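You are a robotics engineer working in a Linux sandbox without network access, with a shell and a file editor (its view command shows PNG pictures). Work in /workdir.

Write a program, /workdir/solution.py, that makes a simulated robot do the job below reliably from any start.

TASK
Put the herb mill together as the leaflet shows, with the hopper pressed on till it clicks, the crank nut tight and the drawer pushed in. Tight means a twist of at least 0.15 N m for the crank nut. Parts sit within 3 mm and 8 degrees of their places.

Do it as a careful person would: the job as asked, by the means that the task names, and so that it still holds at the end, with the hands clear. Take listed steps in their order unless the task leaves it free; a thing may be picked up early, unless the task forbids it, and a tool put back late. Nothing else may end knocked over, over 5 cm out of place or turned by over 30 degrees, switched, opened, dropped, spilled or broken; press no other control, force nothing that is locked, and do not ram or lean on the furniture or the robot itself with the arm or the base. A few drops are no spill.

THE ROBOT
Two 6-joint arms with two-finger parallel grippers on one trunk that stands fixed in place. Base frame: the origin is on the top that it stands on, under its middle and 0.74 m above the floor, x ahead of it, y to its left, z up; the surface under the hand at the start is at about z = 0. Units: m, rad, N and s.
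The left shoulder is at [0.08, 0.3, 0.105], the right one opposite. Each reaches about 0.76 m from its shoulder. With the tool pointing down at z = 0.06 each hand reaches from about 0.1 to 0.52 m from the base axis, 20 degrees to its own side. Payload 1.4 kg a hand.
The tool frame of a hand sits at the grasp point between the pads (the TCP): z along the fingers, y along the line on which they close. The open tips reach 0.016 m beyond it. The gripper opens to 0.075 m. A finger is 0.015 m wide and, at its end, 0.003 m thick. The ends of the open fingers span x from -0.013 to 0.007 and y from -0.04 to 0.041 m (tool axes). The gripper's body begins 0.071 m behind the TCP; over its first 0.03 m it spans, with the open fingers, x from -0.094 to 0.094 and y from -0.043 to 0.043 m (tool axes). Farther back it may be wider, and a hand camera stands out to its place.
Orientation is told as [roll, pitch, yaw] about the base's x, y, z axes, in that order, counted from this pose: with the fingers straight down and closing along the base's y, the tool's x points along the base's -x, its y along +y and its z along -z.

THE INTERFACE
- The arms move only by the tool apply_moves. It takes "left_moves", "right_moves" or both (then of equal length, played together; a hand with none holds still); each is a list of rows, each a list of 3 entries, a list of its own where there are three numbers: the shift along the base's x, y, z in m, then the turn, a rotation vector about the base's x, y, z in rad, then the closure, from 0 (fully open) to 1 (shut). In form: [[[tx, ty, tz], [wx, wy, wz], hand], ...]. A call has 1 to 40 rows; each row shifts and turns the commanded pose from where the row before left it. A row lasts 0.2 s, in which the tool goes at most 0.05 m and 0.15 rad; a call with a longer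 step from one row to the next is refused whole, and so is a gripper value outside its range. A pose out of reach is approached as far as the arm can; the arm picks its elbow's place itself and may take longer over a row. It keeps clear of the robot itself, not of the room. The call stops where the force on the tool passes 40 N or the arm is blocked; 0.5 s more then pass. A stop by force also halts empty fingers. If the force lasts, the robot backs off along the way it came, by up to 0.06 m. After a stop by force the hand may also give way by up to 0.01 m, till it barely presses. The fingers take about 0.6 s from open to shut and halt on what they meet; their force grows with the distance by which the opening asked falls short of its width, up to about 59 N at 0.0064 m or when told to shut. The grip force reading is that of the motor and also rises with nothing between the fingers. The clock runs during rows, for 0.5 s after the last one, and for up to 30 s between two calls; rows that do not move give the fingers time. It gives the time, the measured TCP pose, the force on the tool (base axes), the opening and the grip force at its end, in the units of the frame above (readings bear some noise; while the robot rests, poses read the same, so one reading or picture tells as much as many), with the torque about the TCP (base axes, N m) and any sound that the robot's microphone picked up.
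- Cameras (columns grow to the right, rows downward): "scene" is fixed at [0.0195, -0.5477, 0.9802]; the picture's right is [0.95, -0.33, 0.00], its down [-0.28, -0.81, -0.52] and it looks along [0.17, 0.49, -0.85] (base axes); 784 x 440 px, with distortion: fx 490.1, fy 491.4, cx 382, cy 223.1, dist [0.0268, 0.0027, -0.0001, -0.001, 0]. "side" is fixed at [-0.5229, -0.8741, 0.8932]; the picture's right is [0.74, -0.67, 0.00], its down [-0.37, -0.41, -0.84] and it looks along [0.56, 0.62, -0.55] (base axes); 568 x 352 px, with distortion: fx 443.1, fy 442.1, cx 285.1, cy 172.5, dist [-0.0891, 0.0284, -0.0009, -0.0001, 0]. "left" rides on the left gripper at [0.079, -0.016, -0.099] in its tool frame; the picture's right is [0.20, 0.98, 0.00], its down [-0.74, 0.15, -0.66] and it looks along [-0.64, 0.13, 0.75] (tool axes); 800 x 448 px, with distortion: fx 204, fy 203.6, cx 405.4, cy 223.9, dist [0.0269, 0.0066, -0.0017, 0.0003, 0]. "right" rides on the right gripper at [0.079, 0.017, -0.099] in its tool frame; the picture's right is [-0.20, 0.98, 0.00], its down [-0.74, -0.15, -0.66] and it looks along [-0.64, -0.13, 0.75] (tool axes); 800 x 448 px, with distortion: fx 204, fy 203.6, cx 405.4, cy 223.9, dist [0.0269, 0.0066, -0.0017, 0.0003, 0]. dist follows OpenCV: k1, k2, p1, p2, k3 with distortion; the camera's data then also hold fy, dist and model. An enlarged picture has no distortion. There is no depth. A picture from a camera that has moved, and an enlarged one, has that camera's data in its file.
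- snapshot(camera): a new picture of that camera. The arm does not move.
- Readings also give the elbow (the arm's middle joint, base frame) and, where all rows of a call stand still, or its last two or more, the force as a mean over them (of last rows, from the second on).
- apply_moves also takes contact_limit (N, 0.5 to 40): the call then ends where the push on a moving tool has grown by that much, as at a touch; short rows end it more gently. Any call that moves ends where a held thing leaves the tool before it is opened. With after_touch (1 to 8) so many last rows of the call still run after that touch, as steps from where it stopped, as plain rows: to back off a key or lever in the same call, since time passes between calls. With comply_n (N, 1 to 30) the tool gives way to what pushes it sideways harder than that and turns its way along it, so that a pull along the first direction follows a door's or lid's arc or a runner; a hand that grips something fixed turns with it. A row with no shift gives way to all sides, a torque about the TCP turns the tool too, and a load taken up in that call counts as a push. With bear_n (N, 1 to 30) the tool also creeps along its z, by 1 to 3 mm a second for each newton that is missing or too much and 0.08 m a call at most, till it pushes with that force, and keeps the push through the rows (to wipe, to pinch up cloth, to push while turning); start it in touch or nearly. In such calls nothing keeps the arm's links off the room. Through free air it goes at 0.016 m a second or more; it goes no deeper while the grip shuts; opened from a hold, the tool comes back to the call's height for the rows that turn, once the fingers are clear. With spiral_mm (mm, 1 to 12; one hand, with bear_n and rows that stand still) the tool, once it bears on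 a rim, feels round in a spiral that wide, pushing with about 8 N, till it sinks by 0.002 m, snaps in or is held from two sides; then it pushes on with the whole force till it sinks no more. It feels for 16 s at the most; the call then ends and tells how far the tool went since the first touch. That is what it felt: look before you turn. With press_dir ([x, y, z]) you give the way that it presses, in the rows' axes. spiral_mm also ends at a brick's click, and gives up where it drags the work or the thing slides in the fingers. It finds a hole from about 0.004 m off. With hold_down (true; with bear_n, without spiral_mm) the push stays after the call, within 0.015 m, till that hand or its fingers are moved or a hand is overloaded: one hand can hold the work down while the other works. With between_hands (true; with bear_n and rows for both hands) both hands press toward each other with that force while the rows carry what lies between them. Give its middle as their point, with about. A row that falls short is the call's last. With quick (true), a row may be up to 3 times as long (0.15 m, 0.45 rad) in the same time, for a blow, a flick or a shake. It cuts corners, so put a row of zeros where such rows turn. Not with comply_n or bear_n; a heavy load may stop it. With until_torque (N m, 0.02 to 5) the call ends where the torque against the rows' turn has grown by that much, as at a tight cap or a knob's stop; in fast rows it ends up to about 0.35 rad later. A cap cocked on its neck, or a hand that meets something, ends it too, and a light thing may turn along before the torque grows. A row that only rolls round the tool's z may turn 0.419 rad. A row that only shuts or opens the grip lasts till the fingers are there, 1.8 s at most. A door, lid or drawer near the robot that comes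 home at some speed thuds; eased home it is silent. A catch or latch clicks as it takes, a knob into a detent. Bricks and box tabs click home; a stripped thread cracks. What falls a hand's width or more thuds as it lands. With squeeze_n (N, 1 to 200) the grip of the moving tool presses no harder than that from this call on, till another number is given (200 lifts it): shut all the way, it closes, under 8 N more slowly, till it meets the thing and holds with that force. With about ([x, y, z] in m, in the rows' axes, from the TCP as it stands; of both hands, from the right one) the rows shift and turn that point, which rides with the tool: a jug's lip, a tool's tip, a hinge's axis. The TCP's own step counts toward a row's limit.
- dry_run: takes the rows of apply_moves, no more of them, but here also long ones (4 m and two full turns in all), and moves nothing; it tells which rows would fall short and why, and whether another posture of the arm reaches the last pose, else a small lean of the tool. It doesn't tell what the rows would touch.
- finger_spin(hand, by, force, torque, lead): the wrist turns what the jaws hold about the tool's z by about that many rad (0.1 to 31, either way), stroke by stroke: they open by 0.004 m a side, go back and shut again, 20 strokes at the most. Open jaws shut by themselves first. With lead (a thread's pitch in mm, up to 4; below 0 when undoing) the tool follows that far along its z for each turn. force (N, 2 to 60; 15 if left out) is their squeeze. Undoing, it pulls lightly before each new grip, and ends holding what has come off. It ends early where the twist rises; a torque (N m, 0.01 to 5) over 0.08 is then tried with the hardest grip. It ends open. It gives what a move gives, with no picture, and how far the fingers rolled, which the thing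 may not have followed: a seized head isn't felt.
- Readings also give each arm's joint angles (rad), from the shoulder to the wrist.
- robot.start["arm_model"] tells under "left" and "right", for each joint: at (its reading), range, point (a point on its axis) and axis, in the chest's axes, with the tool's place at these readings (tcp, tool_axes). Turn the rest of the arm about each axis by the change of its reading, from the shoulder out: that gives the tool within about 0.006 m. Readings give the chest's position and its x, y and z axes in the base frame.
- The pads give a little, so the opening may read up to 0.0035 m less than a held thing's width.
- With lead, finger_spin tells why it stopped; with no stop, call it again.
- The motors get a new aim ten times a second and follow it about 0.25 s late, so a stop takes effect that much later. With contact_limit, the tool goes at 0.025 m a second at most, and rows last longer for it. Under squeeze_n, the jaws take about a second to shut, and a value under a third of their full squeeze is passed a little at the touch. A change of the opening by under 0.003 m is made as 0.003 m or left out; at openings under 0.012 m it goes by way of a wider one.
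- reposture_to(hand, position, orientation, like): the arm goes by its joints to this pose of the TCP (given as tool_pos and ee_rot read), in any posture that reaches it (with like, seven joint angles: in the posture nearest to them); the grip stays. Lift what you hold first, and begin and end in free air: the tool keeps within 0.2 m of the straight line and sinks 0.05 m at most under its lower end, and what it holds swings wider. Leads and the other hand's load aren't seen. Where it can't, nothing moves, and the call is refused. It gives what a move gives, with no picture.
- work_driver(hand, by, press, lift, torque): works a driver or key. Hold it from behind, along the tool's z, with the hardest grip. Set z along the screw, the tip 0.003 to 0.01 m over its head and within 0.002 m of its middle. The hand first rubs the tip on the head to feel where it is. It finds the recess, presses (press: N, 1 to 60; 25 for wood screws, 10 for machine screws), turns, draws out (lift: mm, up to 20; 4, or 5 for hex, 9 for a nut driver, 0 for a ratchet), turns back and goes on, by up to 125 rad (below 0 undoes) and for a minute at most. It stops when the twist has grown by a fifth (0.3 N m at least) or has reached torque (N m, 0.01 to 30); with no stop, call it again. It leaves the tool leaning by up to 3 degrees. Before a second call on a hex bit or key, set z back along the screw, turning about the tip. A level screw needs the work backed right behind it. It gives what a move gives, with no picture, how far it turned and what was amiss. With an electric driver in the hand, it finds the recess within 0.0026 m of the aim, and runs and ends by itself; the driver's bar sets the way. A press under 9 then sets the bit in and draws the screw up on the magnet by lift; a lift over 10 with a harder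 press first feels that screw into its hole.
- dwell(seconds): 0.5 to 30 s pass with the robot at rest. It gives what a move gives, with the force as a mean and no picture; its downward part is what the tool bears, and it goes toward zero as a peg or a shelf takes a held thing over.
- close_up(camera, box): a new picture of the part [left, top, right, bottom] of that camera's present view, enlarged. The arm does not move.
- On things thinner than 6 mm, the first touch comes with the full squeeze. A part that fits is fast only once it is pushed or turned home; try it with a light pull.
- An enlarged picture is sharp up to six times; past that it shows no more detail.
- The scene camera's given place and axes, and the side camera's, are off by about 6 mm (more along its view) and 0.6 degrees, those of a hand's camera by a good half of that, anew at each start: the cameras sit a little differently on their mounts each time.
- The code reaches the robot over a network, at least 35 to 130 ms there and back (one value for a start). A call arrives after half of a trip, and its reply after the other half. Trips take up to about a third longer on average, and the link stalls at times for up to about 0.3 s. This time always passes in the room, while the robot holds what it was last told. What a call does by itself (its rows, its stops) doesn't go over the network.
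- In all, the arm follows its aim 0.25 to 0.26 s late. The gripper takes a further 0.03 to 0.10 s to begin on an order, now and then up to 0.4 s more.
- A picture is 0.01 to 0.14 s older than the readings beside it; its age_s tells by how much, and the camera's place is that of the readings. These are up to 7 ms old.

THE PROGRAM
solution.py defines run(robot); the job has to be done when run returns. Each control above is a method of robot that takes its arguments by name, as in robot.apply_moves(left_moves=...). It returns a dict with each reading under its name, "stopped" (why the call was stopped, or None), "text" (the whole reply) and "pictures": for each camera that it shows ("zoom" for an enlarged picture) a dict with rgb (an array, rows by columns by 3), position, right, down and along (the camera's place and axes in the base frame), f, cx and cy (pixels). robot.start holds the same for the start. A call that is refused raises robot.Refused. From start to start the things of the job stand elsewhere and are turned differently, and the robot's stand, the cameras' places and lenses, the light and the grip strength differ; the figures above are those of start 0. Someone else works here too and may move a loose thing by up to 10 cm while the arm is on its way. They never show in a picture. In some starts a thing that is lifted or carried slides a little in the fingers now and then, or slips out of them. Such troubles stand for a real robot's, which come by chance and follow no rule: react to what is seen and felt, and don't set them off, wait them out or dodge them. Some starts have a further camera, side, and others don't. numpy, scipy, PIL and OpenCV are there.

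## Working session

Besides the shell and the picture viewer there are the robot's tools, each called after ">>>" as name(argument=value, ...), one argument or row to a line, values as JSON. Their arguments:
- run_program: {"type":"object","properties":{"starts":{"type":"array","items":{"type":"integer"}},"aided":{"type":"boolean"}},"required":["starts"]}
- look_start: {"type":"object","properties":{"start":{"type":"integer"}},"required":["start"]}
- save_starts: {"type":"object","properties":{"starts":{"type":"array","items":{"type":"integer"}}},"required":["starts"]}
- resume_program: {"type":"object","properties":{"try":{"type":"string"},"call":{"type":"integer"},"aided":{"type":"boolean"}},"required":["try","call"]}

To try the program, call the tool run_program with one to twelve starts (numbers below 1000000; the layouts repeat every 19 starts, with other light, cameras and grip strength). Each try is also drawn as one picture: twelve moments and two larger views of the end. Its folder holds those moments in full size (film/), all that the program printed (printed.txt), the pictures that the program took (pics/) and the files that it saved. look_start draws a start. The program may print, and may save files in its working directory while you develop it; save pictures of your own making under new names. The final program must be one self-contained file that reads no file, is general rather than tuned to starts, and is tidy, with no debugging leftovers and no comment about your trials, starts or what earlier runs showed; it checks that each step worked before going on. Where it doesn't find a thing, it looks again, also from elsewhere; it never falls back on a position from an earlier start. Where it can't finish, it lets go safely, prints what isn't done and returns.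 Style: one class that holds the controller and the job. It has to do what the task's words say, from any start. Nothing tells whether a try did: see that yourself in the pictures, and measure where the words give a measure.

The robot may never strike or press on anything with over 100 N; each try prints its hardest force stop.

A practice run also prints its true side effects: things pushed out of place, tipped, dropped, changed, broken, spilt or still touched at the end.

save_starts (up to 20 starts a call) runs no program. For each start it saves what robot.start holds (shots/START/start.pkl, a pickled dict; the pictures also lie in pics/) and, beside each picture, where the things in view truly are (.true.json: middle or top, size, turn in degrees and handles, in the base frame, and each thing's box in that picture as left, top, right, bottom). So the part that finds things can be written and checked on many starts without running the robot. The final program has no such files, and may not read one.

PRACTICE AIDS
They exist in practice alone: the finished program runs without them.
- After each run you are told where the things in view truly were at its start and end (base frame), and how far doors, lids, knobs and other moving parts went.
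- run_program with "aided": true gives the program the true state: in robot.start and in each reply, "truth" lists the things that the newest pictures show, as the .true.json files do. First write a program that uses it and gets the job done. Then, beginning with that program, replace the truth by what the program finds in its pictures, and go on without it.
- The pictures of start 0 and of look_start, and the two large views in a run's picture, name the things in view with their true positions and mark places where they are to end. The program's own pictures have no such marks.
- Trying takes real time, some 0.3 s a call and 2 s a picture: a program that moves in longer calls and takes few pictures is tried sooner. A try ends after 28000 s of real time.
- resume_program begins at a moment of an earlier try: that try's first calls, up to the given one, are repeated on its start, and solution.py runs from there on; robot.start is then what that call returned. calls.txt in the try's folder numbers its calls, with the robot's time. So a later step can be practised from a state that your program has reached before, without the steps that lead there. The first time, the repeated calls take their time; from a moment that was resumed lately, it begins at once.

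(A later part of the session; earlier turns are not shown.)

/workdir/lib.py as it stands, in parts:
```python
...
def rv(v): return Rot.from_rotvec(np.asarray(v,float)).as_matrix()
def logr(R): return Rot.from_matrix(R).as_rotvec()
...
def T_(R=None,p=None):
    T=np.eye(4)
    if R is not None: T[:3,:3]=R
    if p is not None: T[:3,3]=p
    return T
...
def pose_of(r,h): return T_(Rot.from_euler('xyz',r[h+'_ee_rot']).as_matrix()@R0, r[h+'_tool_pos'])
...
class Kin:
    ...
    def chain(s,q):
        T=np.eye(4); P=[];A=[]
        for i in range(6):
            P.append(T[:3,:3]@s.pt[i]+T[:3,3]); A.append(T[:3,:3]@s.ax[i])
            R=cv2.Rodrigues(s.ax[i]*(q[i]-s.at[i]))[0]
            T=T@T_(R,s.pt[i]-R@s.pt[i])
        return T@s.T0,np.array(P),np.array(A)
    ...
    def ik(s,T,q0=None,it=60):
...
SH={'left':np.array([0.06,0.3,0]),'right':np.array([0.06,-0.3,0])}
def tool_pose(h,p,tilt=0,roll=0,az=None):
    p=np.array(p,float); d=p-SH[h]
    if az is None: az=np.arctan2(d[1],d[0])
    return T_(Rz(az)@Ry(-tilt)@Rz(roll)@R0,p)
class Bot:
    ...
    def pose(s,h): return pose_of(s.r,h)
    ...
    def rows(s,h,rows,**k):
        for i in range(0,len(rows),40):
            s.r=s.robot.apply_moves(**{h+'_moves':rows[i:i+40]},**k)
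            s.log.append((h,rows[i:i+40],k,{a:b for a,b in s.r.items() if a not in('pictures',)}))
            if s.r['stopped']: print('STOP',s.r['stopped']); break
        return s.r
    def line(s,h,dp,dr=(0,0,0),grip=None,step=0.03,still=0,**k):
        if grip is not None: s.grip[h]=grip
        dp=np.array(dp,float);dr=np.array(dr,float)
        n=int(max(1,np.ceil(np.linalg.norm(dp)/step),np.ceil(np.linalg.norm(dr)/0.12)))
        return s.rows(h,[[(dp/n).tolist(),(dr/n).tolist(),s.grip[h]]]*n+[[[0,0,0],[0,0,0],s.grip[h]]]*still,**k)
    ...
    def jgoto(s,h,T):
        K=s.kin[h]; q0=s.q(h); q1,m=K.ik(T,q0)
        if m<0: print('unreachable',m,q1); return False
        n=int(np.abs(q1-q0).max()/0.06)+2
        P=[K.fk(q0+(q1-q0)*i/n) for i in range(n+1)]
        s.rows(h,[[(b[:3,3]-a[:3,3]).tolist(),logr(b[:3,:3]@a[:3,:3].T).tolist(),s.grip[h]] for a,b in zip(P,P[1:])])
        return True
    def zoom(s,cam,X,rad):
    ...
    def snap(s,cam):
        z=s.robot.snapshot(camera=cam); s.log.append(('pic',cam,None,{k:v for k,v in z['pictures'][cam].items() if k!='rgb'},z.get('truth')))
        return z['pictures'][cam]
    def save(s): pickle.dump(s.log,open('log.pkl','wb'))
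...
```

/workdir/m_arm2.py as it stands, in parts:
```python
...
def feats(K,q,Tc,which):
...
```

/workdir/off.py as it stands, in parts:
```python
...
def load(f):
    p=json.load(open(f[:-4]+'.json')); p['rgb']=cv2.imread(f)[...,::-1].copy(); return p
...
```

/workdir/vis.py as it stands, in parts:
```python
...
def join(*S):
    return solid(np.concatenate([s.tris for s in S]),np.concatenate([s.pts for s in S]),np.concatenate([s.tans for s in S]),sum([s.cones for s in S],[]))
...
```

```bash
cd /workdir; cat > m_arm3.py <<'EOF'
exec(open('m_arm2.py').read().split('for which in')[0])
for which in (('sag','base'),('sag','base','dir'),('sag','base','len'),('sag','base','axes'),('sag','base','ecc'),('sag','base','dir','len','gain','axes')):
  print(which)
  for k in (0,8,10):
    st=pickle.load(open(f'shots/{k}/start.pkl','rb')); D=pickle.load(open(f'arm{k}.pkl','rb'))
    for h in SH:
        K=Kin(st,h); rows=[]; qp=None
        for hh,Tt,Tr,r,sc,C in D:
            if hh!=h: continue
            q=K.ik(pose_of(r,h),np.array(r[h+'_joint angles'])[J])[0]
            dq=q-(qp if qp is not None else K.ik(tool_pose(h,[.3,SH[h][1],.2],.4))[0]); qp=q
            if sc<.58: continue
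            F,S,Nm=feats(K,q,Tr,which); e=np.r_[(Tt-Tr)[:3,3],logr(Tt[:3,:3]@Tr[:3,:3].T)]
            T,P,A=K.chain(q); c=Tr[:3,3]
            if 'dir' in which: F=np.c_[F,F[:,:6]*np.tanh(dq/.03)]; S=np.r_[S,[.01]*6]; Nm+=['dir%d'%j for j in range(6)]
            if 'ecc' in which: F=np.c_[F,F[:,:6]*np.sin(2*q),F[:,:6]*np.cos(2*q)]; S=np.r_[S,[.01]*12]
            if 'len' in which:
                for j in (1,2,3): F=np.c_[F,np.r_[P[j+1]-P[j],0,0,0]]
                F=np.c_[F,np.r_[A[1],0,0,0]]; S=np.r_[S,.01,.01,.03,.003]
            if 'axes' in which:
                for j in (1,2,3,4):
                    u=np.cross(A[j],P[j+1]-P[j]); u/=np.linalg.norm(u)
                    for a in (u,np.cross(u,A[j])): F=np.c_[F,np.r_[np.cross(a,c-P[j]),a]]; S=np.r_[S,.01]
            rows.append((F,e,np.linalg.inv(C+np.diag([.0007**2]*3+[.002**2]*3)),np.sqrt(np.diag(C)[:3].max())))
        x=np.linalg.solve(sum(F.T@W@F for F,e,W,s in rows)+np.diag(S**-2),sum(F.T@W@e for F,e,W,s in rows))
        res=np.array([e-F@x for F,e,W,s in rows if s<.0012])
        print(' ',k,h[0],len(res),'chi %.1f'%np.mean([(e-F@x)@W@(e-F@x) for F,e,W,s in rows]),np.round(res.std(0)*([1000]*3+[57.3]*3),2),' '.join('%s:%.0f'%(n,a*1000) for n,a in zip(Nm,x) if 'dir' in n or n[0]=='b'))
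EOF
python3 m_arm3.py
```

```text
('sag', 'base')
  0 l 11 chi 12.4 [1.43 1.18 0.8  0.24 0.16 0.31] b0:-2 b1:1 b2:-1 br0:-0 br1:-18
  0 r 11 chi 17.3 [1.51 0.74 2.58 0.21 0.24 0.36] b0:6 b1:-2 b2:-1 br0:-7 br1:4
  8 l 12 chi 19.5 [1.29 0.78 1.07 0.17 0.22 0.35] b0:4 b1:-1 b2:1 br0:-4 br1:-22
  8 r 9 chi 23.0 [2.   1.74 1.34 0.32 0.35 0.4 ] b0:-3 b1:2 b2:-1 br0:-4 br1:-8
  10 l 9 chi 14.4 [1.03 0.91 0.66 0.15 0.2  0.38] b0:-6 b1:0 b2:-1 br0:1 br1:-2
  10 r 9 chi 16.2 [1.93 1.04 1.92 0.2  0.46 0.23] b0:-8 b1:4 b2:2 br0:-1 br1:-3
('sag', 'base', 'dir')
  0 l 11 chi 6.4 [1.28 1.21 0.64 0.17 0.15 0.23] b0:-2 b1:2 b2:-2 br0:-1 br1:-22 dir0:-3 dir1:1 dir2:0 dir3:-1 dir4:-5 dir5:-3
  0 r 11 chi 14.4 [1.44 0.66 2.45 0.2  0.21 0.31] b0:7 b1:-1 b2:-0 br0:-2 br1:-2 dir0:-1 dir1:0 dir2:-1 dir3:-3 dir4:-4 dir5:-3
  8 l 12 chi 12.0 [0.97 0.74 1.04 0.1  0.14 0.12] b0:3 b1:0 b2:-0 br0:-3 br1:-21 dir0:-2 dir1:-3 dir2:-2 dir3:-2 dir4:-4 dir5:-4
  8 r 9 chi 12.2 [1.92 1.89 1.5  0.34 0.33 0.18] b0:-5 b1:1 b2:1 br0:-7 br1:-7 dir0:-3 dir1:-0 dir2:-2 dir3:-3 dir4:-4 dir5:-5
  10 l 9 chi 5.1 [0.7  0.41 0.5  0.06 0.14 0.18] b0:-7 b1:-1 b2:-1 br0:-5 br1:-5 dir0:-4 dir1:-1 dir2:-1 dir3:-1 dir4:-4 dir5:-4
  10 r 9 chi 11.8 [1.79 0.67 1.68 0.21 0.42 0.12] b0:-10 b1:4 b2:2 br0:-2 br1:-2 dir0:-3 dir1:-0 dir2:-1 dir3:-1 dir4:-3 dir5:-3
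('sag', 'base', 'len')
  0 l 11 chi 11.9 [1.31 1.16 0.67 0.23 0.15 0.31] b0:-1 b1:1 b2:0 br0:-0 br1:-18
  0 r 11 chi 16.4 [1.55 0.68 2.48 0.2  0.24 0.36] b0:6 b1:-1 b2:0 br0:-8 br1:5
  8 l 12 chi 19.2 [1.18 0.81 1.04 0.17 0.21 0.35] b0:4 b1:-1 b2:1 br0:-4 br1:-22
  8 r 9 chi 22.9 [2.02 1.79 1.36 0.32 0.35 0.4 ] b0:-3 b1:2 b2:-0 br0:-4 br1:-7
  10 l 9 chi 14.4 [1.03 0.9  0.65 0.15 0.21 0.38] b0:-6 b1:0 b2:-1 br0:1 br1:-2
  10 r 9 chi 15.4 [1.79 0.95 1.76 0.19 0.43 0.23] b0:-8 b1:4 b2:3 br0:-1 br1:-3
('sag', 'base', 'axes')
  0 l 11 chi 10.1 [1.42 1.13 0.76 0.24 0.16 0.18] b0:-2 b1:1 b2:-0 br0:2 br1:-17
  0 r 11 chi 14.2 [1.36 0.7  2.53 0.22 0.2  0.28] b0:5 b1:-2 b2:-0 br0:-12 br1:7
  8 l 12 chi 17.0 [1.23 0.68 1.1  0.16 0.23 0.27] b0:3 b1:-1 b2:1 br0:-4 br1:-22
  8 r 9 chi 21.3 [2.03 1.81 1.3  0.32 0.33 0.36] b0:-4 b1:1 b2:0 br0:-6 br1:-5
  10 l 9 chi 12.5 [0.97 0.98 0.74 0.15 0.2  0.36] b0:-6 b1:0 b2:-0 br0:2 br1:-0
  10 r 9 chi 13.5 [1.95 0.89 1.87 0.2  0.45 0.13] b0:-8 b1:4 b2:2 br0:1 br1:-3
('sag', 'base', 'ecc')
  0 l 11 chi 7.2 [1.31 1.09 0.66 0.22 0.2  0.16] b0:-2 b1:2 b2:-1 br0:-1 br1:-23
  0 r 11 chi 13.0 [1.52 0.68 2.52 0.18 0.21 0.26] b0:7 b1:-2 b2:-2 br0:-4 br1:-2
  8 l 12 chi 15.9 [1.32 0.71 1.11 0.2  0.22 0.26] b0:2 b1:-0 b2:1 br0:-5 br1:-25
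  8 r 9 chi 13.2 [2.05 1.71 1.35 0.31 0.33 0.24] b0:-7 b1:-0 b2:4 br0:-3 br1:-8
  10 l 9 chi 7.8 [0.9  1.08 0.57 0.07 0.18 0.18] b0:-4 b1:-0 b2:-1 br0:-1 br1:-7
  10 r 9 chi 10.8 [1.76 0.83 1.82 0.16 0.37 0.08] b0:-8 b1:4 b2:1 br0:-2 br1:-6
('sag', 'base', 'dir', 'len', 'gain', 'axes')
  0 l 11 chi 4.6 [1.23 1.05 0.58 0.15 0.16 0.12] b0:-1 b1:1 b2:-2 br0:-1 br1:-24 dir0:-3 dir1:0 dir2:0 dir3:-1 dir4:-4 dir5:-2
  0 r 11 chi 11.1 [1.27 0.65 2.32 0.22 0.2  0.25] b0:6 b1:-1 b2:-1 br0:-6 br1:-3 dir0:-1 dir1:0 dir2:-1 dir3:-2 dir4:-4 dir5:-3
  8 l 12 chi 10.0 [0.95 0.82 0.92 0.08 0.14 0.12] b0:2 b1:0 b2:-1 br0:-6 br1:-20 dir0:-4 dir1:-4 dir2:-2 dir3:-2 dir4:-3 dir5:-5
  8 r 9 chi 9.9 [1.8  1.79 1.35 0.32 0.33 0.11] b0:-6 b1:-2 b2:1 br0:-5 br1:-6 dir0:-2 dir1:-1 dir2:-3 dir3:-3 dir4:-2 dir5:-4
  10 l 9 chi 3.4 [0.58 0.36 0.55 0.05 0.13 0.13] b0:-5 b1:-1 b2:-3 br0:-4 br1:-3 dir0:-4 dir1:-1 dir2:-1 dir3:-0 dir4:-4 dir5:-3
  10 r 9 chi 9.5 [1.77 0.65 1.48 0.18 0.38 0.03] b0:-9 b1:4 b2:2 br0:1 br1:-3 dir0:-2 dir1:0 dir2:-0 dir3:-2 dir4:-2 dir5:-2
```

```bash
cd /workdir
cat > solution.py <<'EOF'
import sys,os,json; sys.path.insert(0,'/workdir')
from lib import *
def run(robot):
    b=Bot(robot); t0=time.time()
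    k=int(os.getcwd().split('start')[-1])
    tr={t['name']:t for t in json.load(open(f'/workdir/shots/{k}/pics/000_scene.true.json'))['things']}
    n=[0]
    def z(cam,X,r,label):
        if b.zoom(cam,X,r) is not None: n[0]+=1; print(n[0],cam,label)
    def look(h,name,rad,views,off=(0,0,0)):
        X=np.array(tr[name]['centre'])+off
        for (dr,zz,tilt,roll,daz) in views:
            d=X-SH[h]; az=np.arctan2(d[1],d[0])+np.radians(daz)
            p=np.array([X[0]+dr*np.cos(az),X[1]+dr*np.sin(az),zz])
            T=tool_pose(h,p,np.radians(tilt),np.radians(roll),az)
            if b.jgoto(h,T):
                b.line(h,[0,0,0]); b.snap(h); n[0]+=1; z(h,X,rad,name+str((dr,zz,tilt,roll,daz)))
    def up(h,zz=.17): p=b.pose(h)[:3,3]; b.jgoto(h,tool_pose(h,[p[0],p[1],zz],.5))
    if k==14:
        up('left'); look('left','burr spindle',.06,[(.0,.10,35,0,0),(-.01,.07,35,0,0)]); 
        up('left'); look('left','ring burr',.035,[(-.01,.07,35,0,0),(.05,.10,0,0,0)])
        up('right'); look('right','bearing bush',.02,[(-.01,.055,35,0,0)]); up('right'); look('right','hopper lid',.05,[(-.03,.06,35,0,0)])
        up('right'); look('right','mill crank',.055,[(.04,.10,0,0,0)])
    if k==5:
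        up('right'); look('right','bearing bush',.02,[(.0,.06,25,0,0),(-.01,.055,35,0,0)])
        up('right'); look('right','mill crank',.055,[(.04,.10,0,0,0),(0,.07,0,70,0),(0,.07,0,-70,0)])
        up('left'); look('left','mill drawer',.06,[(.05,.11,0,0,0),(0,.10,0,80,0),(0,.10,0,-80,0)])
        up('left'); b.jgoto('left',tool_pose('left',[.3,.25,.17],.6)); look('left','burr spindle',.065,[(-.05,.15,35,0,0)]);  z('left',np.array(tr['burr spindle']['centre'])+[0,0,.04],.02,'tip');  z('left',np.array(tr['burr spindle']['centre'])-[0,0,.04],.025,'cone')
    if k==16:
        up('right'); look('right','mill crank',.055,[(.04,.10,0,0,0),(-.03,.075,35,0,0)])
        up('right'); look('right','crank nut',.02,[(-.0,.055,35,0,0),(.01,.06,10,0,0)])
        up('right'); look('right','hopper lid',.05,[(.06,.09,-10,0,0)])
        up('left'); look('left','mill hopper',.055,[(-.06,.10,35,0,0),(0.02,.13,15,0,0)]); up('left')
        look('left','mill drawer',.06,[(.05,.11,0,0,0),(0,.10,0,80,0)])
        up('left'); look('left','mill base',.08,[(-.06,.12,35,0,0),(.02,.13,10,0,0)]); z('left',np.array(tr['mill base']['centre'])+[-.012,.004,.03],.035,'collar')
    if k==10:
        # the gripper seen squarely by the scene camera
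        e=b.pic['scene']['position']; h='right'; up(h)
        for which in ('y','-y','x','-x'):
            best=None
            for p in ([.3,-.35,.25],[.35,-.4,.3],[.4,-.45,.25],[.3,-.5,.25],[.4,-.4,.35],[.25,-.55,.3]):
                d=np.array(p)-e; d/=np.linalg.norm(d); d=-d if which[0]=='-' else d
                u=np.cross(d,[0,0,1]); u/=np.linalg.norm(u)
                for a in np.arange(0,6.28,.1):
                    zt=rv(d*a)@u
                    R=np.array([np.cross(d,zt),d,zt] if which[-1]=='y' else [d,np.cross(zt,d),zt]).T
                    T=T_(R,np.array(p)+.05*zt); m=b.kin[h].ik(T)[1]
                    if m>.1 and (best is None or m>best[0]): best=(m,T)
            if best is None: print('none',which); continue
            b.jgoto(h,best[1]); 
            for g in (0,1):
                b.line(h,[0,0,0],grip=g,still=3); T=b.pose(h); z('scene',T[:3,3]-.065*T[:3,2],.11,which+str(g)); z('scene',T[:3,3]-.02*T[:3,2],.045,which+str(g))
        for g in (0,.5,1):
            b.jgoto(h,tool_pose(h,[.4,-.2,.2],.9)); b.line(h,[0,0,0],grip=g,still=3); print(b.r['right_finger_gap']); b.snap(h); n[0]+=1; z(h,b.pose(h)[:3,3],.04,'fingers')
    b.save(); print(time.time()-t0)
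EOF
```

```text
(no output)
```

>>> run_program(
  starts=[14,5,16,10],
)

```text
start 14: the program ran to its end; ended at 39 s after 32 calls; force stops 0; side effects: none; picture: runs/006_start14/film.png
truly, at the start (base frame, m): mill base middle [0.355, 0.085, 0.035], turned 61.0 degrees; ring burr middle [0.386, 0.301, 0.02], turned 145.0 degrees; burr spindle middle [0.588, 0.33, 0.01], turned -52.0 degrees; bearing bush middle [0.393, -0.289, 0.018], turned -111.0 degrees; hopper lid middle [0.385, -0.379, 0.017], turned 6.0 degrees; mill crank middle [0.182, -0.271, 0.025], turned -52.0 degrees; mill drawer middle [0.196, 0.175, 0.023], turned 5.0 degrees; mill hopper middle [0.398, 0.399, 0.038], turned -174.0 degrees; crank nut middle [0.298, -0.054, 0.007], turned -107.0 degrees; parts board middle [0.346, 0.358, 0.009], turned -90.0 degrees; parts board middle [0.346, -0.222, 0.004], turned -90.0 degrees; leaflet middle [0.607, 0.068, 0.133], turned -90.0 degrees; washing tub middle [0.296, -0.685, 0.03], turned -90.0 degrees; tea towel middle [0.279, -0.704, 0.028], its own corners [[0.287, -0.605, 0.009], [0.387, -0.648, 0.005], [0.343, -0.704, 0.035], [0.163, -0.696, 0.005]], 17% lying open
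truly, at the end (base frame, m): mill base middle [0.355, 0.085, 0.035], turned 61.0 degrees; ring burr middle [0.386, 0.301, 0.02], turned 145.0 degrees; burr spindle middle [0.588, 0.33, 0.01], turned -52.0 degrees; bearing bush middle [0.393, -0.289, 0.018], turned -111.0 degrees; hopper lid middle [0.385, -0.379, 0.017], turned 6.0 degrees; mill crank middle [0.182, -0.271, 0.025], turned -52.0 degrees; mill drawer middle [0.196, 0.175, 0.023], turned 5.0 degrees; mill hopper middle [0.394, 0.4, 0.038], turned 180.0 degrees; crank nut middle [0.298, -0.054, 0.007], turned -107.0 degrees; parts board middle [0.346, 0.358, 0.009], turned -90.0 degrees; parts board middle [0.346, -0.222, 0.004], turned -90.0 degrees; leaflet middle [0.632, 0.071, 0.133], turned -96.0 degrees; washing tub middle [0.296, -0.685, 0.03], turned -90.0 degrees; tea towel middle [0.279, -0.704, 0.028], its own corners [[0.287, -0.605, 0.009], [0.387, -0.648, 0.005], [0.343, -0.704, 0.035], [0.163, -0.696, 0.005]], 17% lying open
2 left burr spindle(0.0, 0.1, 35, 0, 0)
4 left burr spindle(-0.01, 0.07, 35, 0, 0)
unreachable -9 [-0.0566  1.0378  0.0971  1.5007  1.5709  0.0001]
6 left ring burr(-0.01, 0.07, 35, 0, 0)
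8 left ring burr(0.05, 0.1, 0, 0, 0)
10 right bearing bush(-0.01, 0.055, 35, 0, 0)
12 right hopper lid(-0.03, 0.06, 35, 0, 0)
14 right mill crank(0.04, 0.1, 0, 0, 0)
55.056644916534424

start 5: the program ran to its end; ended at 57 s after 44 calls; force stops 0; side effects: none; picture: runs/006_start5/film.png
truly, at the start (base frame, m): mill base middle [0.307, 0.004, 0.035], turned 94.0 degrees; ring burr middle [0.503, 0.291, 0.02], turned -15.0 degrees; burr spindle middle [0.376, 0.155, 0.064], turned -49.0 degrees; bearing bush middle [0.535, -0.29, 0.01], turned 85.0 degrees; hopper lid middle [0.359, -0.237, 0.019], turned 11.0 degrees; mill crank middle [0.215, -0.291, 0.025], turned -25.0 degrees; mill drawer middle [0.303, 0.323, 0.027], turned -157.0 degrees; mill hopper middle [0.562, 0.38, 0.036], turned 91.0 degrees; crank nut middle [0.194, -0.19, 0.015], turned -97.0 degrees; parts board middle [0.375, 0.285, 0.009], turned -94.0 degrees; parts board middle [0.332, -0.293, 0.004], turned -94.0 degrees; leaflet middle [0.614, -0.023, 0.133], turned -94.0 degrees
truly, at the end (base frame, m): mill base middle [0.307, 0.004, 0.035], turned 94.0 degrees; ring burr middle [0.503, 0.291, 0.02], turned -15.0 degrees; burr spindle middle [0.376, 0.155, 0.064], turned -49.0 degrees; bearing bush middle [0.535, -0.29, 0.01], turned 85.0 degrees; hopper lid middle [0.359, -0.237, 0.019], turned 11.0 degrees; mill crank middle [0.215, -0.291, 0.025], turned -25.0 degrees; mill drawer middle [0.303, 0.323, 0.027], turned -157.0 degrees; mill hopper middle [0.562, 0.38, 0.036], turned 91.0 degrees; crank nut middle [0.194, -0.19, 0.015], turned -97.0 degrees; parts board middle [0.332, -0.293, 0.004], turned -94.0 degrees; parts board middle [0.375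, 0.285, 0.009], turned -94.0 degrees; leaflet middle [0.614, -0.023, 0.133], turned -94.0 degrees
2 right bearing bush(0.0, 0.06, 25, 0, 0)
4 right bearing bush(-0.01, 0.055, 35, 0, 0)
6 right mill crank(0.04, 0.1, 0, 0, 0)
8 right mill crank(0, 0.07, 0, 70, 0)
10 right mill crank(0, 0.07, 0, -70, 0)
12 left mill drawer(0.05, 0.11, 0, 0, 0)
14 left mill drawer(0, 0.1, 0, 80, 0)
16 left mill drawer(0, 0.1, 0, -80, 0)
18 left burr spindle(-0.05, 0.15, 35, 0, 0)
19 left tip
20 left cone
79.32321405410767

start 16: the program ran to its end; ended at 69 s after 51 calls; force stops 0; side effects: none; picture: runs/006_start16/film.png
truly, at the start (base frame, m): mill base middle [0.382, 0.106, 0.035], turned 74.0 degrees; ring burr middle [0.231, 0.238, 0.02], turned 67.0 degrees; burr spindle middle [0.455, 0.34, 0.064], turned -174.0 degrees; bearing bush middle [0.444, -0.216, 0.018], turned -111.0 degrees; hopper lid middle [0.216, -0.296, 0.019], turned 109.0 degrees; mill crank middle [0.396, -0.341, 0.025], turned 144.0 degrees; mill drawer middle [0.184, 0.401, 0.027], turned -86.0 degrees; mill hopper middle [0.41, 0.488, 0.038], turned -31.0 degrees; crank nut middle [0.469, -0.261, 0.015], turned -63.0 degrees; parts board middle [0.347, -0.21, 0.004], turned -89.0 degrees; parts board middle [0.341, 0.37, 0.009], turned -89.0 degrees; washing tub middle [0.296, -0.685, 0.03], turned -90.0 degrees; leaflet middle [0.605, 0.083, 0.133], turned -89.0 degrees; tea towel middle [0.279, -0.704, 0.028], its own corners [[0.287, -0.605, 0.009], [0.387, -0.648, 0.005], [0.343, -0.704, 0.035], [0.163, -0.696, 0.005]], 17% lying open
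truly, at the end (base frame, m): mill base middle [0.382, 0.106, 0.035], turned 74.0 degrees; ring burr middle [0.231, 0.238, 0.02], turned 67.0 degrees; burr spindle middle [0.455, 0.34, 0.064], turned -174.0 degrees; bearing bush middle [0.444, -0.216, 0.018], turned -111.0 degrees; hopper lid middle [0.216, -0.296, 0.019], turned 109.0 degrees; mill crank middle [0.396, -0.341, 0.025], turned 144.0 degrees; mill drawer middle [0.184, 0.401, 0.027], turned -86.0 degrees; mill hopper middle [0.41, 0.488, 0.038], turned -31.0 degrees; crank nut middle [0.469, -0.261, 0.015], turned -63.0 degrees; parts board middle [0.347, -0.21, 0.004], turned -89.0 degrees; leaflet middle [0.605, 0.083, 0.133], turned -89.0 degrees; parts board middle [0.341, 0.37, 0.009], turned -89.0 degrees; washing tub middle [0.296, -0.685, 0.03], turned -90.0 degrees; tea towel middle [0.279, -0.704, 0.028], its own corners [[0.287, -0.605, 0.009], [0.387, -0.648, 0.005], [0.343, -0.704, 0.035], [0.163, -0.696, 0.005]], 17% lying open
2 right mill crank(0.04, 0.1, 0, 0, 0)
4 right mill crank(-0.03, 0.075, 35, 0, 0)
6 right crank nut(-0.0, 0.055, 35, 0, 0)
8 right crank nut(0.01, 0.06, 10, 0, 0)
10 right hopper lid(0.06, 0.09, -10, 0, 0)
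12 left mill hopper(-0.06, 0.1, 35, 0, 0)
14 left mill hopper(0.02, 0.13, 15, 0, 0)
16 left mill drawer(0.05, 0.11, 0, 0, 0)
18 left mill drawer(0, 0.1, 0, 80, 0)
20 left mill base(-0.06, 0.12, 35, 0, 0)
22 left mill base(0.02, 0.13, 10, 0, 0)
23 left collar
92.7803783416748

start 10: the program ran to its end; ended at 50 s after 34 calls; force stops 0; side effects: none; picture: runs/006_start10/film.png
truly, at the start (base frame, m): mill base middle [0.31, -0.113, 0.035], turned -165.0 degrees; ring burr middle [0.345, 0.063, 0.02], turned -71.0 degrees; burr spindle middle [0.616, 0.122, 0.01], turned 127.0 degrees; bearing bush middle [0.4, -0.526, 0.018], turned -90.0 degrees; hopper lid middle [0.433, -0.289, 0.019], turned 138.0 degrees; mill crank middle [0.239, -0.392, 0.025], turned 12.0 degrees; mill drawer middle [0.244, 0.265, 0.027], turned -54.0 degrees; mill hopper middle [0.525, 0.264, 0.038], turned -168.0 degrees; crank nut middle [0.325, -0.278, 0.015], turned -38.0 degrees; parts board middle [0.376, 0.162, 0.009], turned -91.0 degrees; parts board middle [0.364, -0.418, 0.004], turned -91.0 degrees; leaflet middle [0.631, -0.133, 0.133], turned -91.0 degrees
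truly, at the end (base frame, m): mill base middle [0.31, -0.113, 0.035], turned -165.0 degrees; ring burr middle [0.345, 0.063, 0.02], turned -71.0 degrees; burr spindle middle [0.616, 0.122, 0.01], turned 127.0 degrees; bearing bush middle [0.4, -0.526, 0.018], turned -90.0 degrees; hopper lid middle [0.433, -0.289, 0.019], turned 138.0 degrees; mill crank middle [0.239, -0.392, 0.025], turned 12.0 degrees; mill drawer middle [0.244, 0.265, 0.027], turned -54.0 degrees; mill hopper middle [0.525, 0.264, 0.038], turned -168.0 degrees; crank nut middle [0.325, -0.278, 0.015], turned -38.0 degrees; parts board middle [0.376, 0.162, 0.009], turned -91.0 degrees; leaflet middle [0.631, -0.133, 0.133], turned -91.0 degrees; parts board middle [0.364, -0.418, 0.004], turned -91.0 degrees
1 scene y0
2 scene y0
3 scene y1
4 scene y1
none -y
5 scene x0
6 scene x0
7 scene x1
8 scene x1
9 scene -x0
10 scene -x0
11 scene -x1
12 scene -x1
0.0751
14 right fingers
0.0371
16 right fingers
0.0
18 right fingers
72.75249552726746
```

```bash
cd /workdir && ls && wc -l *.py && cat lib.py
```

```text
__pycache__
arm0.pkl
arm10.pkl
arm8.pkl
lib.py
m_arm.py
m_arm2.py
m_arm3.py
m_base.py
mont.py
off.py
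pics
room.py
runs
shapes0.py
shots
solution.py
start0
v
vis.py
  101 lib.py
   69 m_arm.py
   37 m_arm2.py
   27 m_arm3.py
   32 m_base.py
   10 mont.py
   51 off.py
   16 room.py
   20 shapes0.py
   55 solution.py
  107 vis.py
  525 total
import numpy as np, cv2, time, pickle
from scipy.spatial.transform import Rotation as Rot
R0=np.diag([-1.,1.,-1.])
def rv(v): return Rot.from_rotvec(np.asarray(v,float)).as_matrix()
def logr(R): return Rot.from_matrix(R).as_rotvec()
def Rz(a): return rv([0,0,a])
def Ry(a): return rv([0,a,0])
def Rx(a): return rv([a,0,0])
def T_(R=None,p=None):
    T=np.eye(4)
    if R is not None: T[:3,:3]=R
    if p is not None: T[:3,3]=p
    return T
def inv(T): return T_(T[:3,:3].T,-T[:3,:3].T@T[:3,3])
def pose_of(r,h): return T_(Rot.from_euler('xyz',r[h+'_ee_rot']).as_matrix()@R0, r[h+'_tool_pos'])
J=[0,1,3,4,5,6]
class Kin:
    def __init__(s,start,h):
        m=start['arm_model'][h]; c=np.array(start['chest position'])
        s.at=np.array(m['at'])[J]; s.rng=np.array(m['range'])[J]
        s.pt=np.array(m['point'])[J]+c; s.ax=np.array(m['axis'])[J]; s.ax/=np.linalg.norm(s.ax,axis=1)[:,None]
        s.T0=T_(Rot.from_matrix(np.array(m['tool_axes']).T).as_matrix(),np.array(m['tcp'])+c)
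    def chain(s,q):
        T=np.eye(4); P=[];A=[]
        for i in range(6):
            P.append(T[:3,:3]@s.pt[i]+T[:3,3]); A.append(T[:3,:3]@s.ax[i])
            R=cv2.Rodrigues(s.ax[i]*(q[i]-s.at[i]))[0]
            T=T@T_(R,s.pt[i]-R@s.pt[i])
        return T@s.T0,np.array(P),np.array(A)
    def fk(s,q): return s.chain(q)[0]
    def jac(s,q):
        T,P,A=s.chain(q); return np.vstack([np.cross(A,T[:3,3]-P).T,A.T])
    def ik(s,T,q0=None,it=60):
        q=np.array(s.at if q0 is None else q0,float)
        for k in range(it):
            F,P,A=s.chain(q)
            e=np.r_[T[:3,3]-F[:3,3],0.3*logr(T[:3,:3]@F[:3,:3].T)]
            if np.linalg.norm(e)<1e-5: break
            Jm=np.vstack([np.cross(A,F[:3,3]-P).T,0.3*A.T])
            dq=np.linalg.solve(Jm.T@Jm+1e-4*np.eye(6),Jm.T@e)
            q=q+dq*min(1,0.4/np.abs(dq).max())
        margin=min((q-s.rng[:,0]).min(),(s.rng[:,1]-q).min())
        return q,(margin if np.linalg.norm(e)<1e-3 else -9)
def camT(p): return T_(Rot.from_matrix(np.array([p['right'],p['down'],p['along']]).T).as_matrix(),p['position'])
def project(p,X,T=None):
    T=camT(p) if T is None else T
    Y=(np.atleast_2d(X)-T[:3,3])@T[:3,:3]
    x=Y[:,0]/Y[:,2]; y=Y[:,1]/Y[:,2]
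    if 'dist' in p:
        k1,k2,p1,p2,k3=p['dist']; r2=x*x+y*y; d=1+k1*r2+k2*r2**2+k3*r2**3
        x,y=x*d+2*p1*x*y+p2*(r2+2*x*x),y*d+p1*(r2+2*y*y)+2*p2*x*y
    return np.c_[p['f']*x+p['cx'],p.get('fy',p['f'])*y+p['cy']]
SH={'left':np.array([0.06,0.3,0]),'right':np.array([0.06,-0.3,0])}
def tool_pose(h,p,tilt=0,roll=0,az=None):
    p=np.array(p,float); d=p-SH[h]
    if az is None: az=np.arctan2(d[1],d[0])
    return T_(Rz(az)@Ry(-tilt)@Rz(roll)@R0,p)
class Bot:
    def __init__(s,robot):
        s.robot=robot; s.r=robot.start; s.grip={'left':0,'right':0}
        st=robot.start if 'arm_model' in robot.start else pickle.load(open('/workdir/shots/0/start.pkl','rb'))
        s.kin={h:Kin(st,h) for h in SH}; s.log=[]
        s.pic=dict(st['pictures'])
        s.mount={h:inv(pose_of(st,h))@camT(st['pictures'][h]) for h in SH}
    def pose(s,h): return pose_of(s.r,h)
    def q(s,h): return np.array(s.r[h+'_joint angles'])[J]
    def rows(s,h,rows,**k):
        for i in range(0,len(rows),40):
            s.r=s.robot.apply_moves(**{h+'_moves':rows[i:i+40]},**k)
            s.log.append((h,rows[i:i+40],k,{a:b for a,b in s.r.items() if a not in('pictures',)}))
            if s.r['stopped']: print('STOP',s.r['stopped']); break
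        return s.r
    def line(s,h,dp,dr=(0,0,0),grip=None,step=0.03,still=0,**k):
        if grip is not None: s.grip[h]=grip
        dp=np.array(dp,float);dr=np.array(dr,float)
        n=int(max(1,np.ceil(np.linalg.norm(dp)/step),np.ceil(np.linalg.norm(dr)/0.12)))
        return s.rows(h,[[(dp/n).tolist(),(dr/n).tolist(),s.grip[h]]]*n+[[[0,0,0],[0,0,0],s.grip[h]]]*still,**k)
    def goto(s,h,T,it=1,**k):
        for i in range(it):
            C=s.pose(h); s.line(h,T[:3,3]-C[:3,3],logr(T[:3,:3]@C[:3,:3].T),**k)
    def jgoto(s,h,T):
        K=s.kin[h]; q0=s.q(h); q1,m=K.ik(T,q0)
        if m<0: print('unreachable',m,q1); return False
        n=int(np.abs(q1-q0).max()/0.06)+2
        P=[K.fk(q0+(q1-q0)*i/n) for i in range(n+1)]
        s.rows(h,[[(b[:3,3]-a[:3,3]).tolist(),logr(b[:3,:3]@a[:3,:3].T).tolist(),s.grip[h]] for a,b in zip(P,P[1:])])
        return True
    def zoom(s,cam,X,rad):
        p=s.pic[cam]; T=s.pose(cam)@s.mount[cam] if cam in SH else camT(p)
        u,v=project(p,X,T)[0]; d=(np.array(X)-T[:3,3])@T[:3,2]; r=rad*p['f']/d
        H,W=p['rgb'].shape[:2]
        box=[int(max(0,u-r)),int(max(0,v-r)),int(min(W,u+r)),int(min(H,v+r))]
        try: z=s.robot.close_up(camera=cam,box=box)
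        except s.robot.Refused as e: print('refused',e,box); return None
        s.log.append(('pic',cam,box,{k:v for k,v in z['pictures']['zoom'].items() if k!='rgb'},z.get('truth')))
        return z['pictures']['zoom']
    def snap(s,cam):
        z=s.robot.snapshot(camera=cam); s.log.append(('pic',cam,None,{k:v for k,v in z['pictures'][cam].items() if k!='rgb'},z.get('truth')))
        return z['pictures'][cam]
    def save(s): pickle.dump(s.log,open('log.pkl','wb'))
np.set_printoptions(precision=4,suppress=True,linewidth=160)
```

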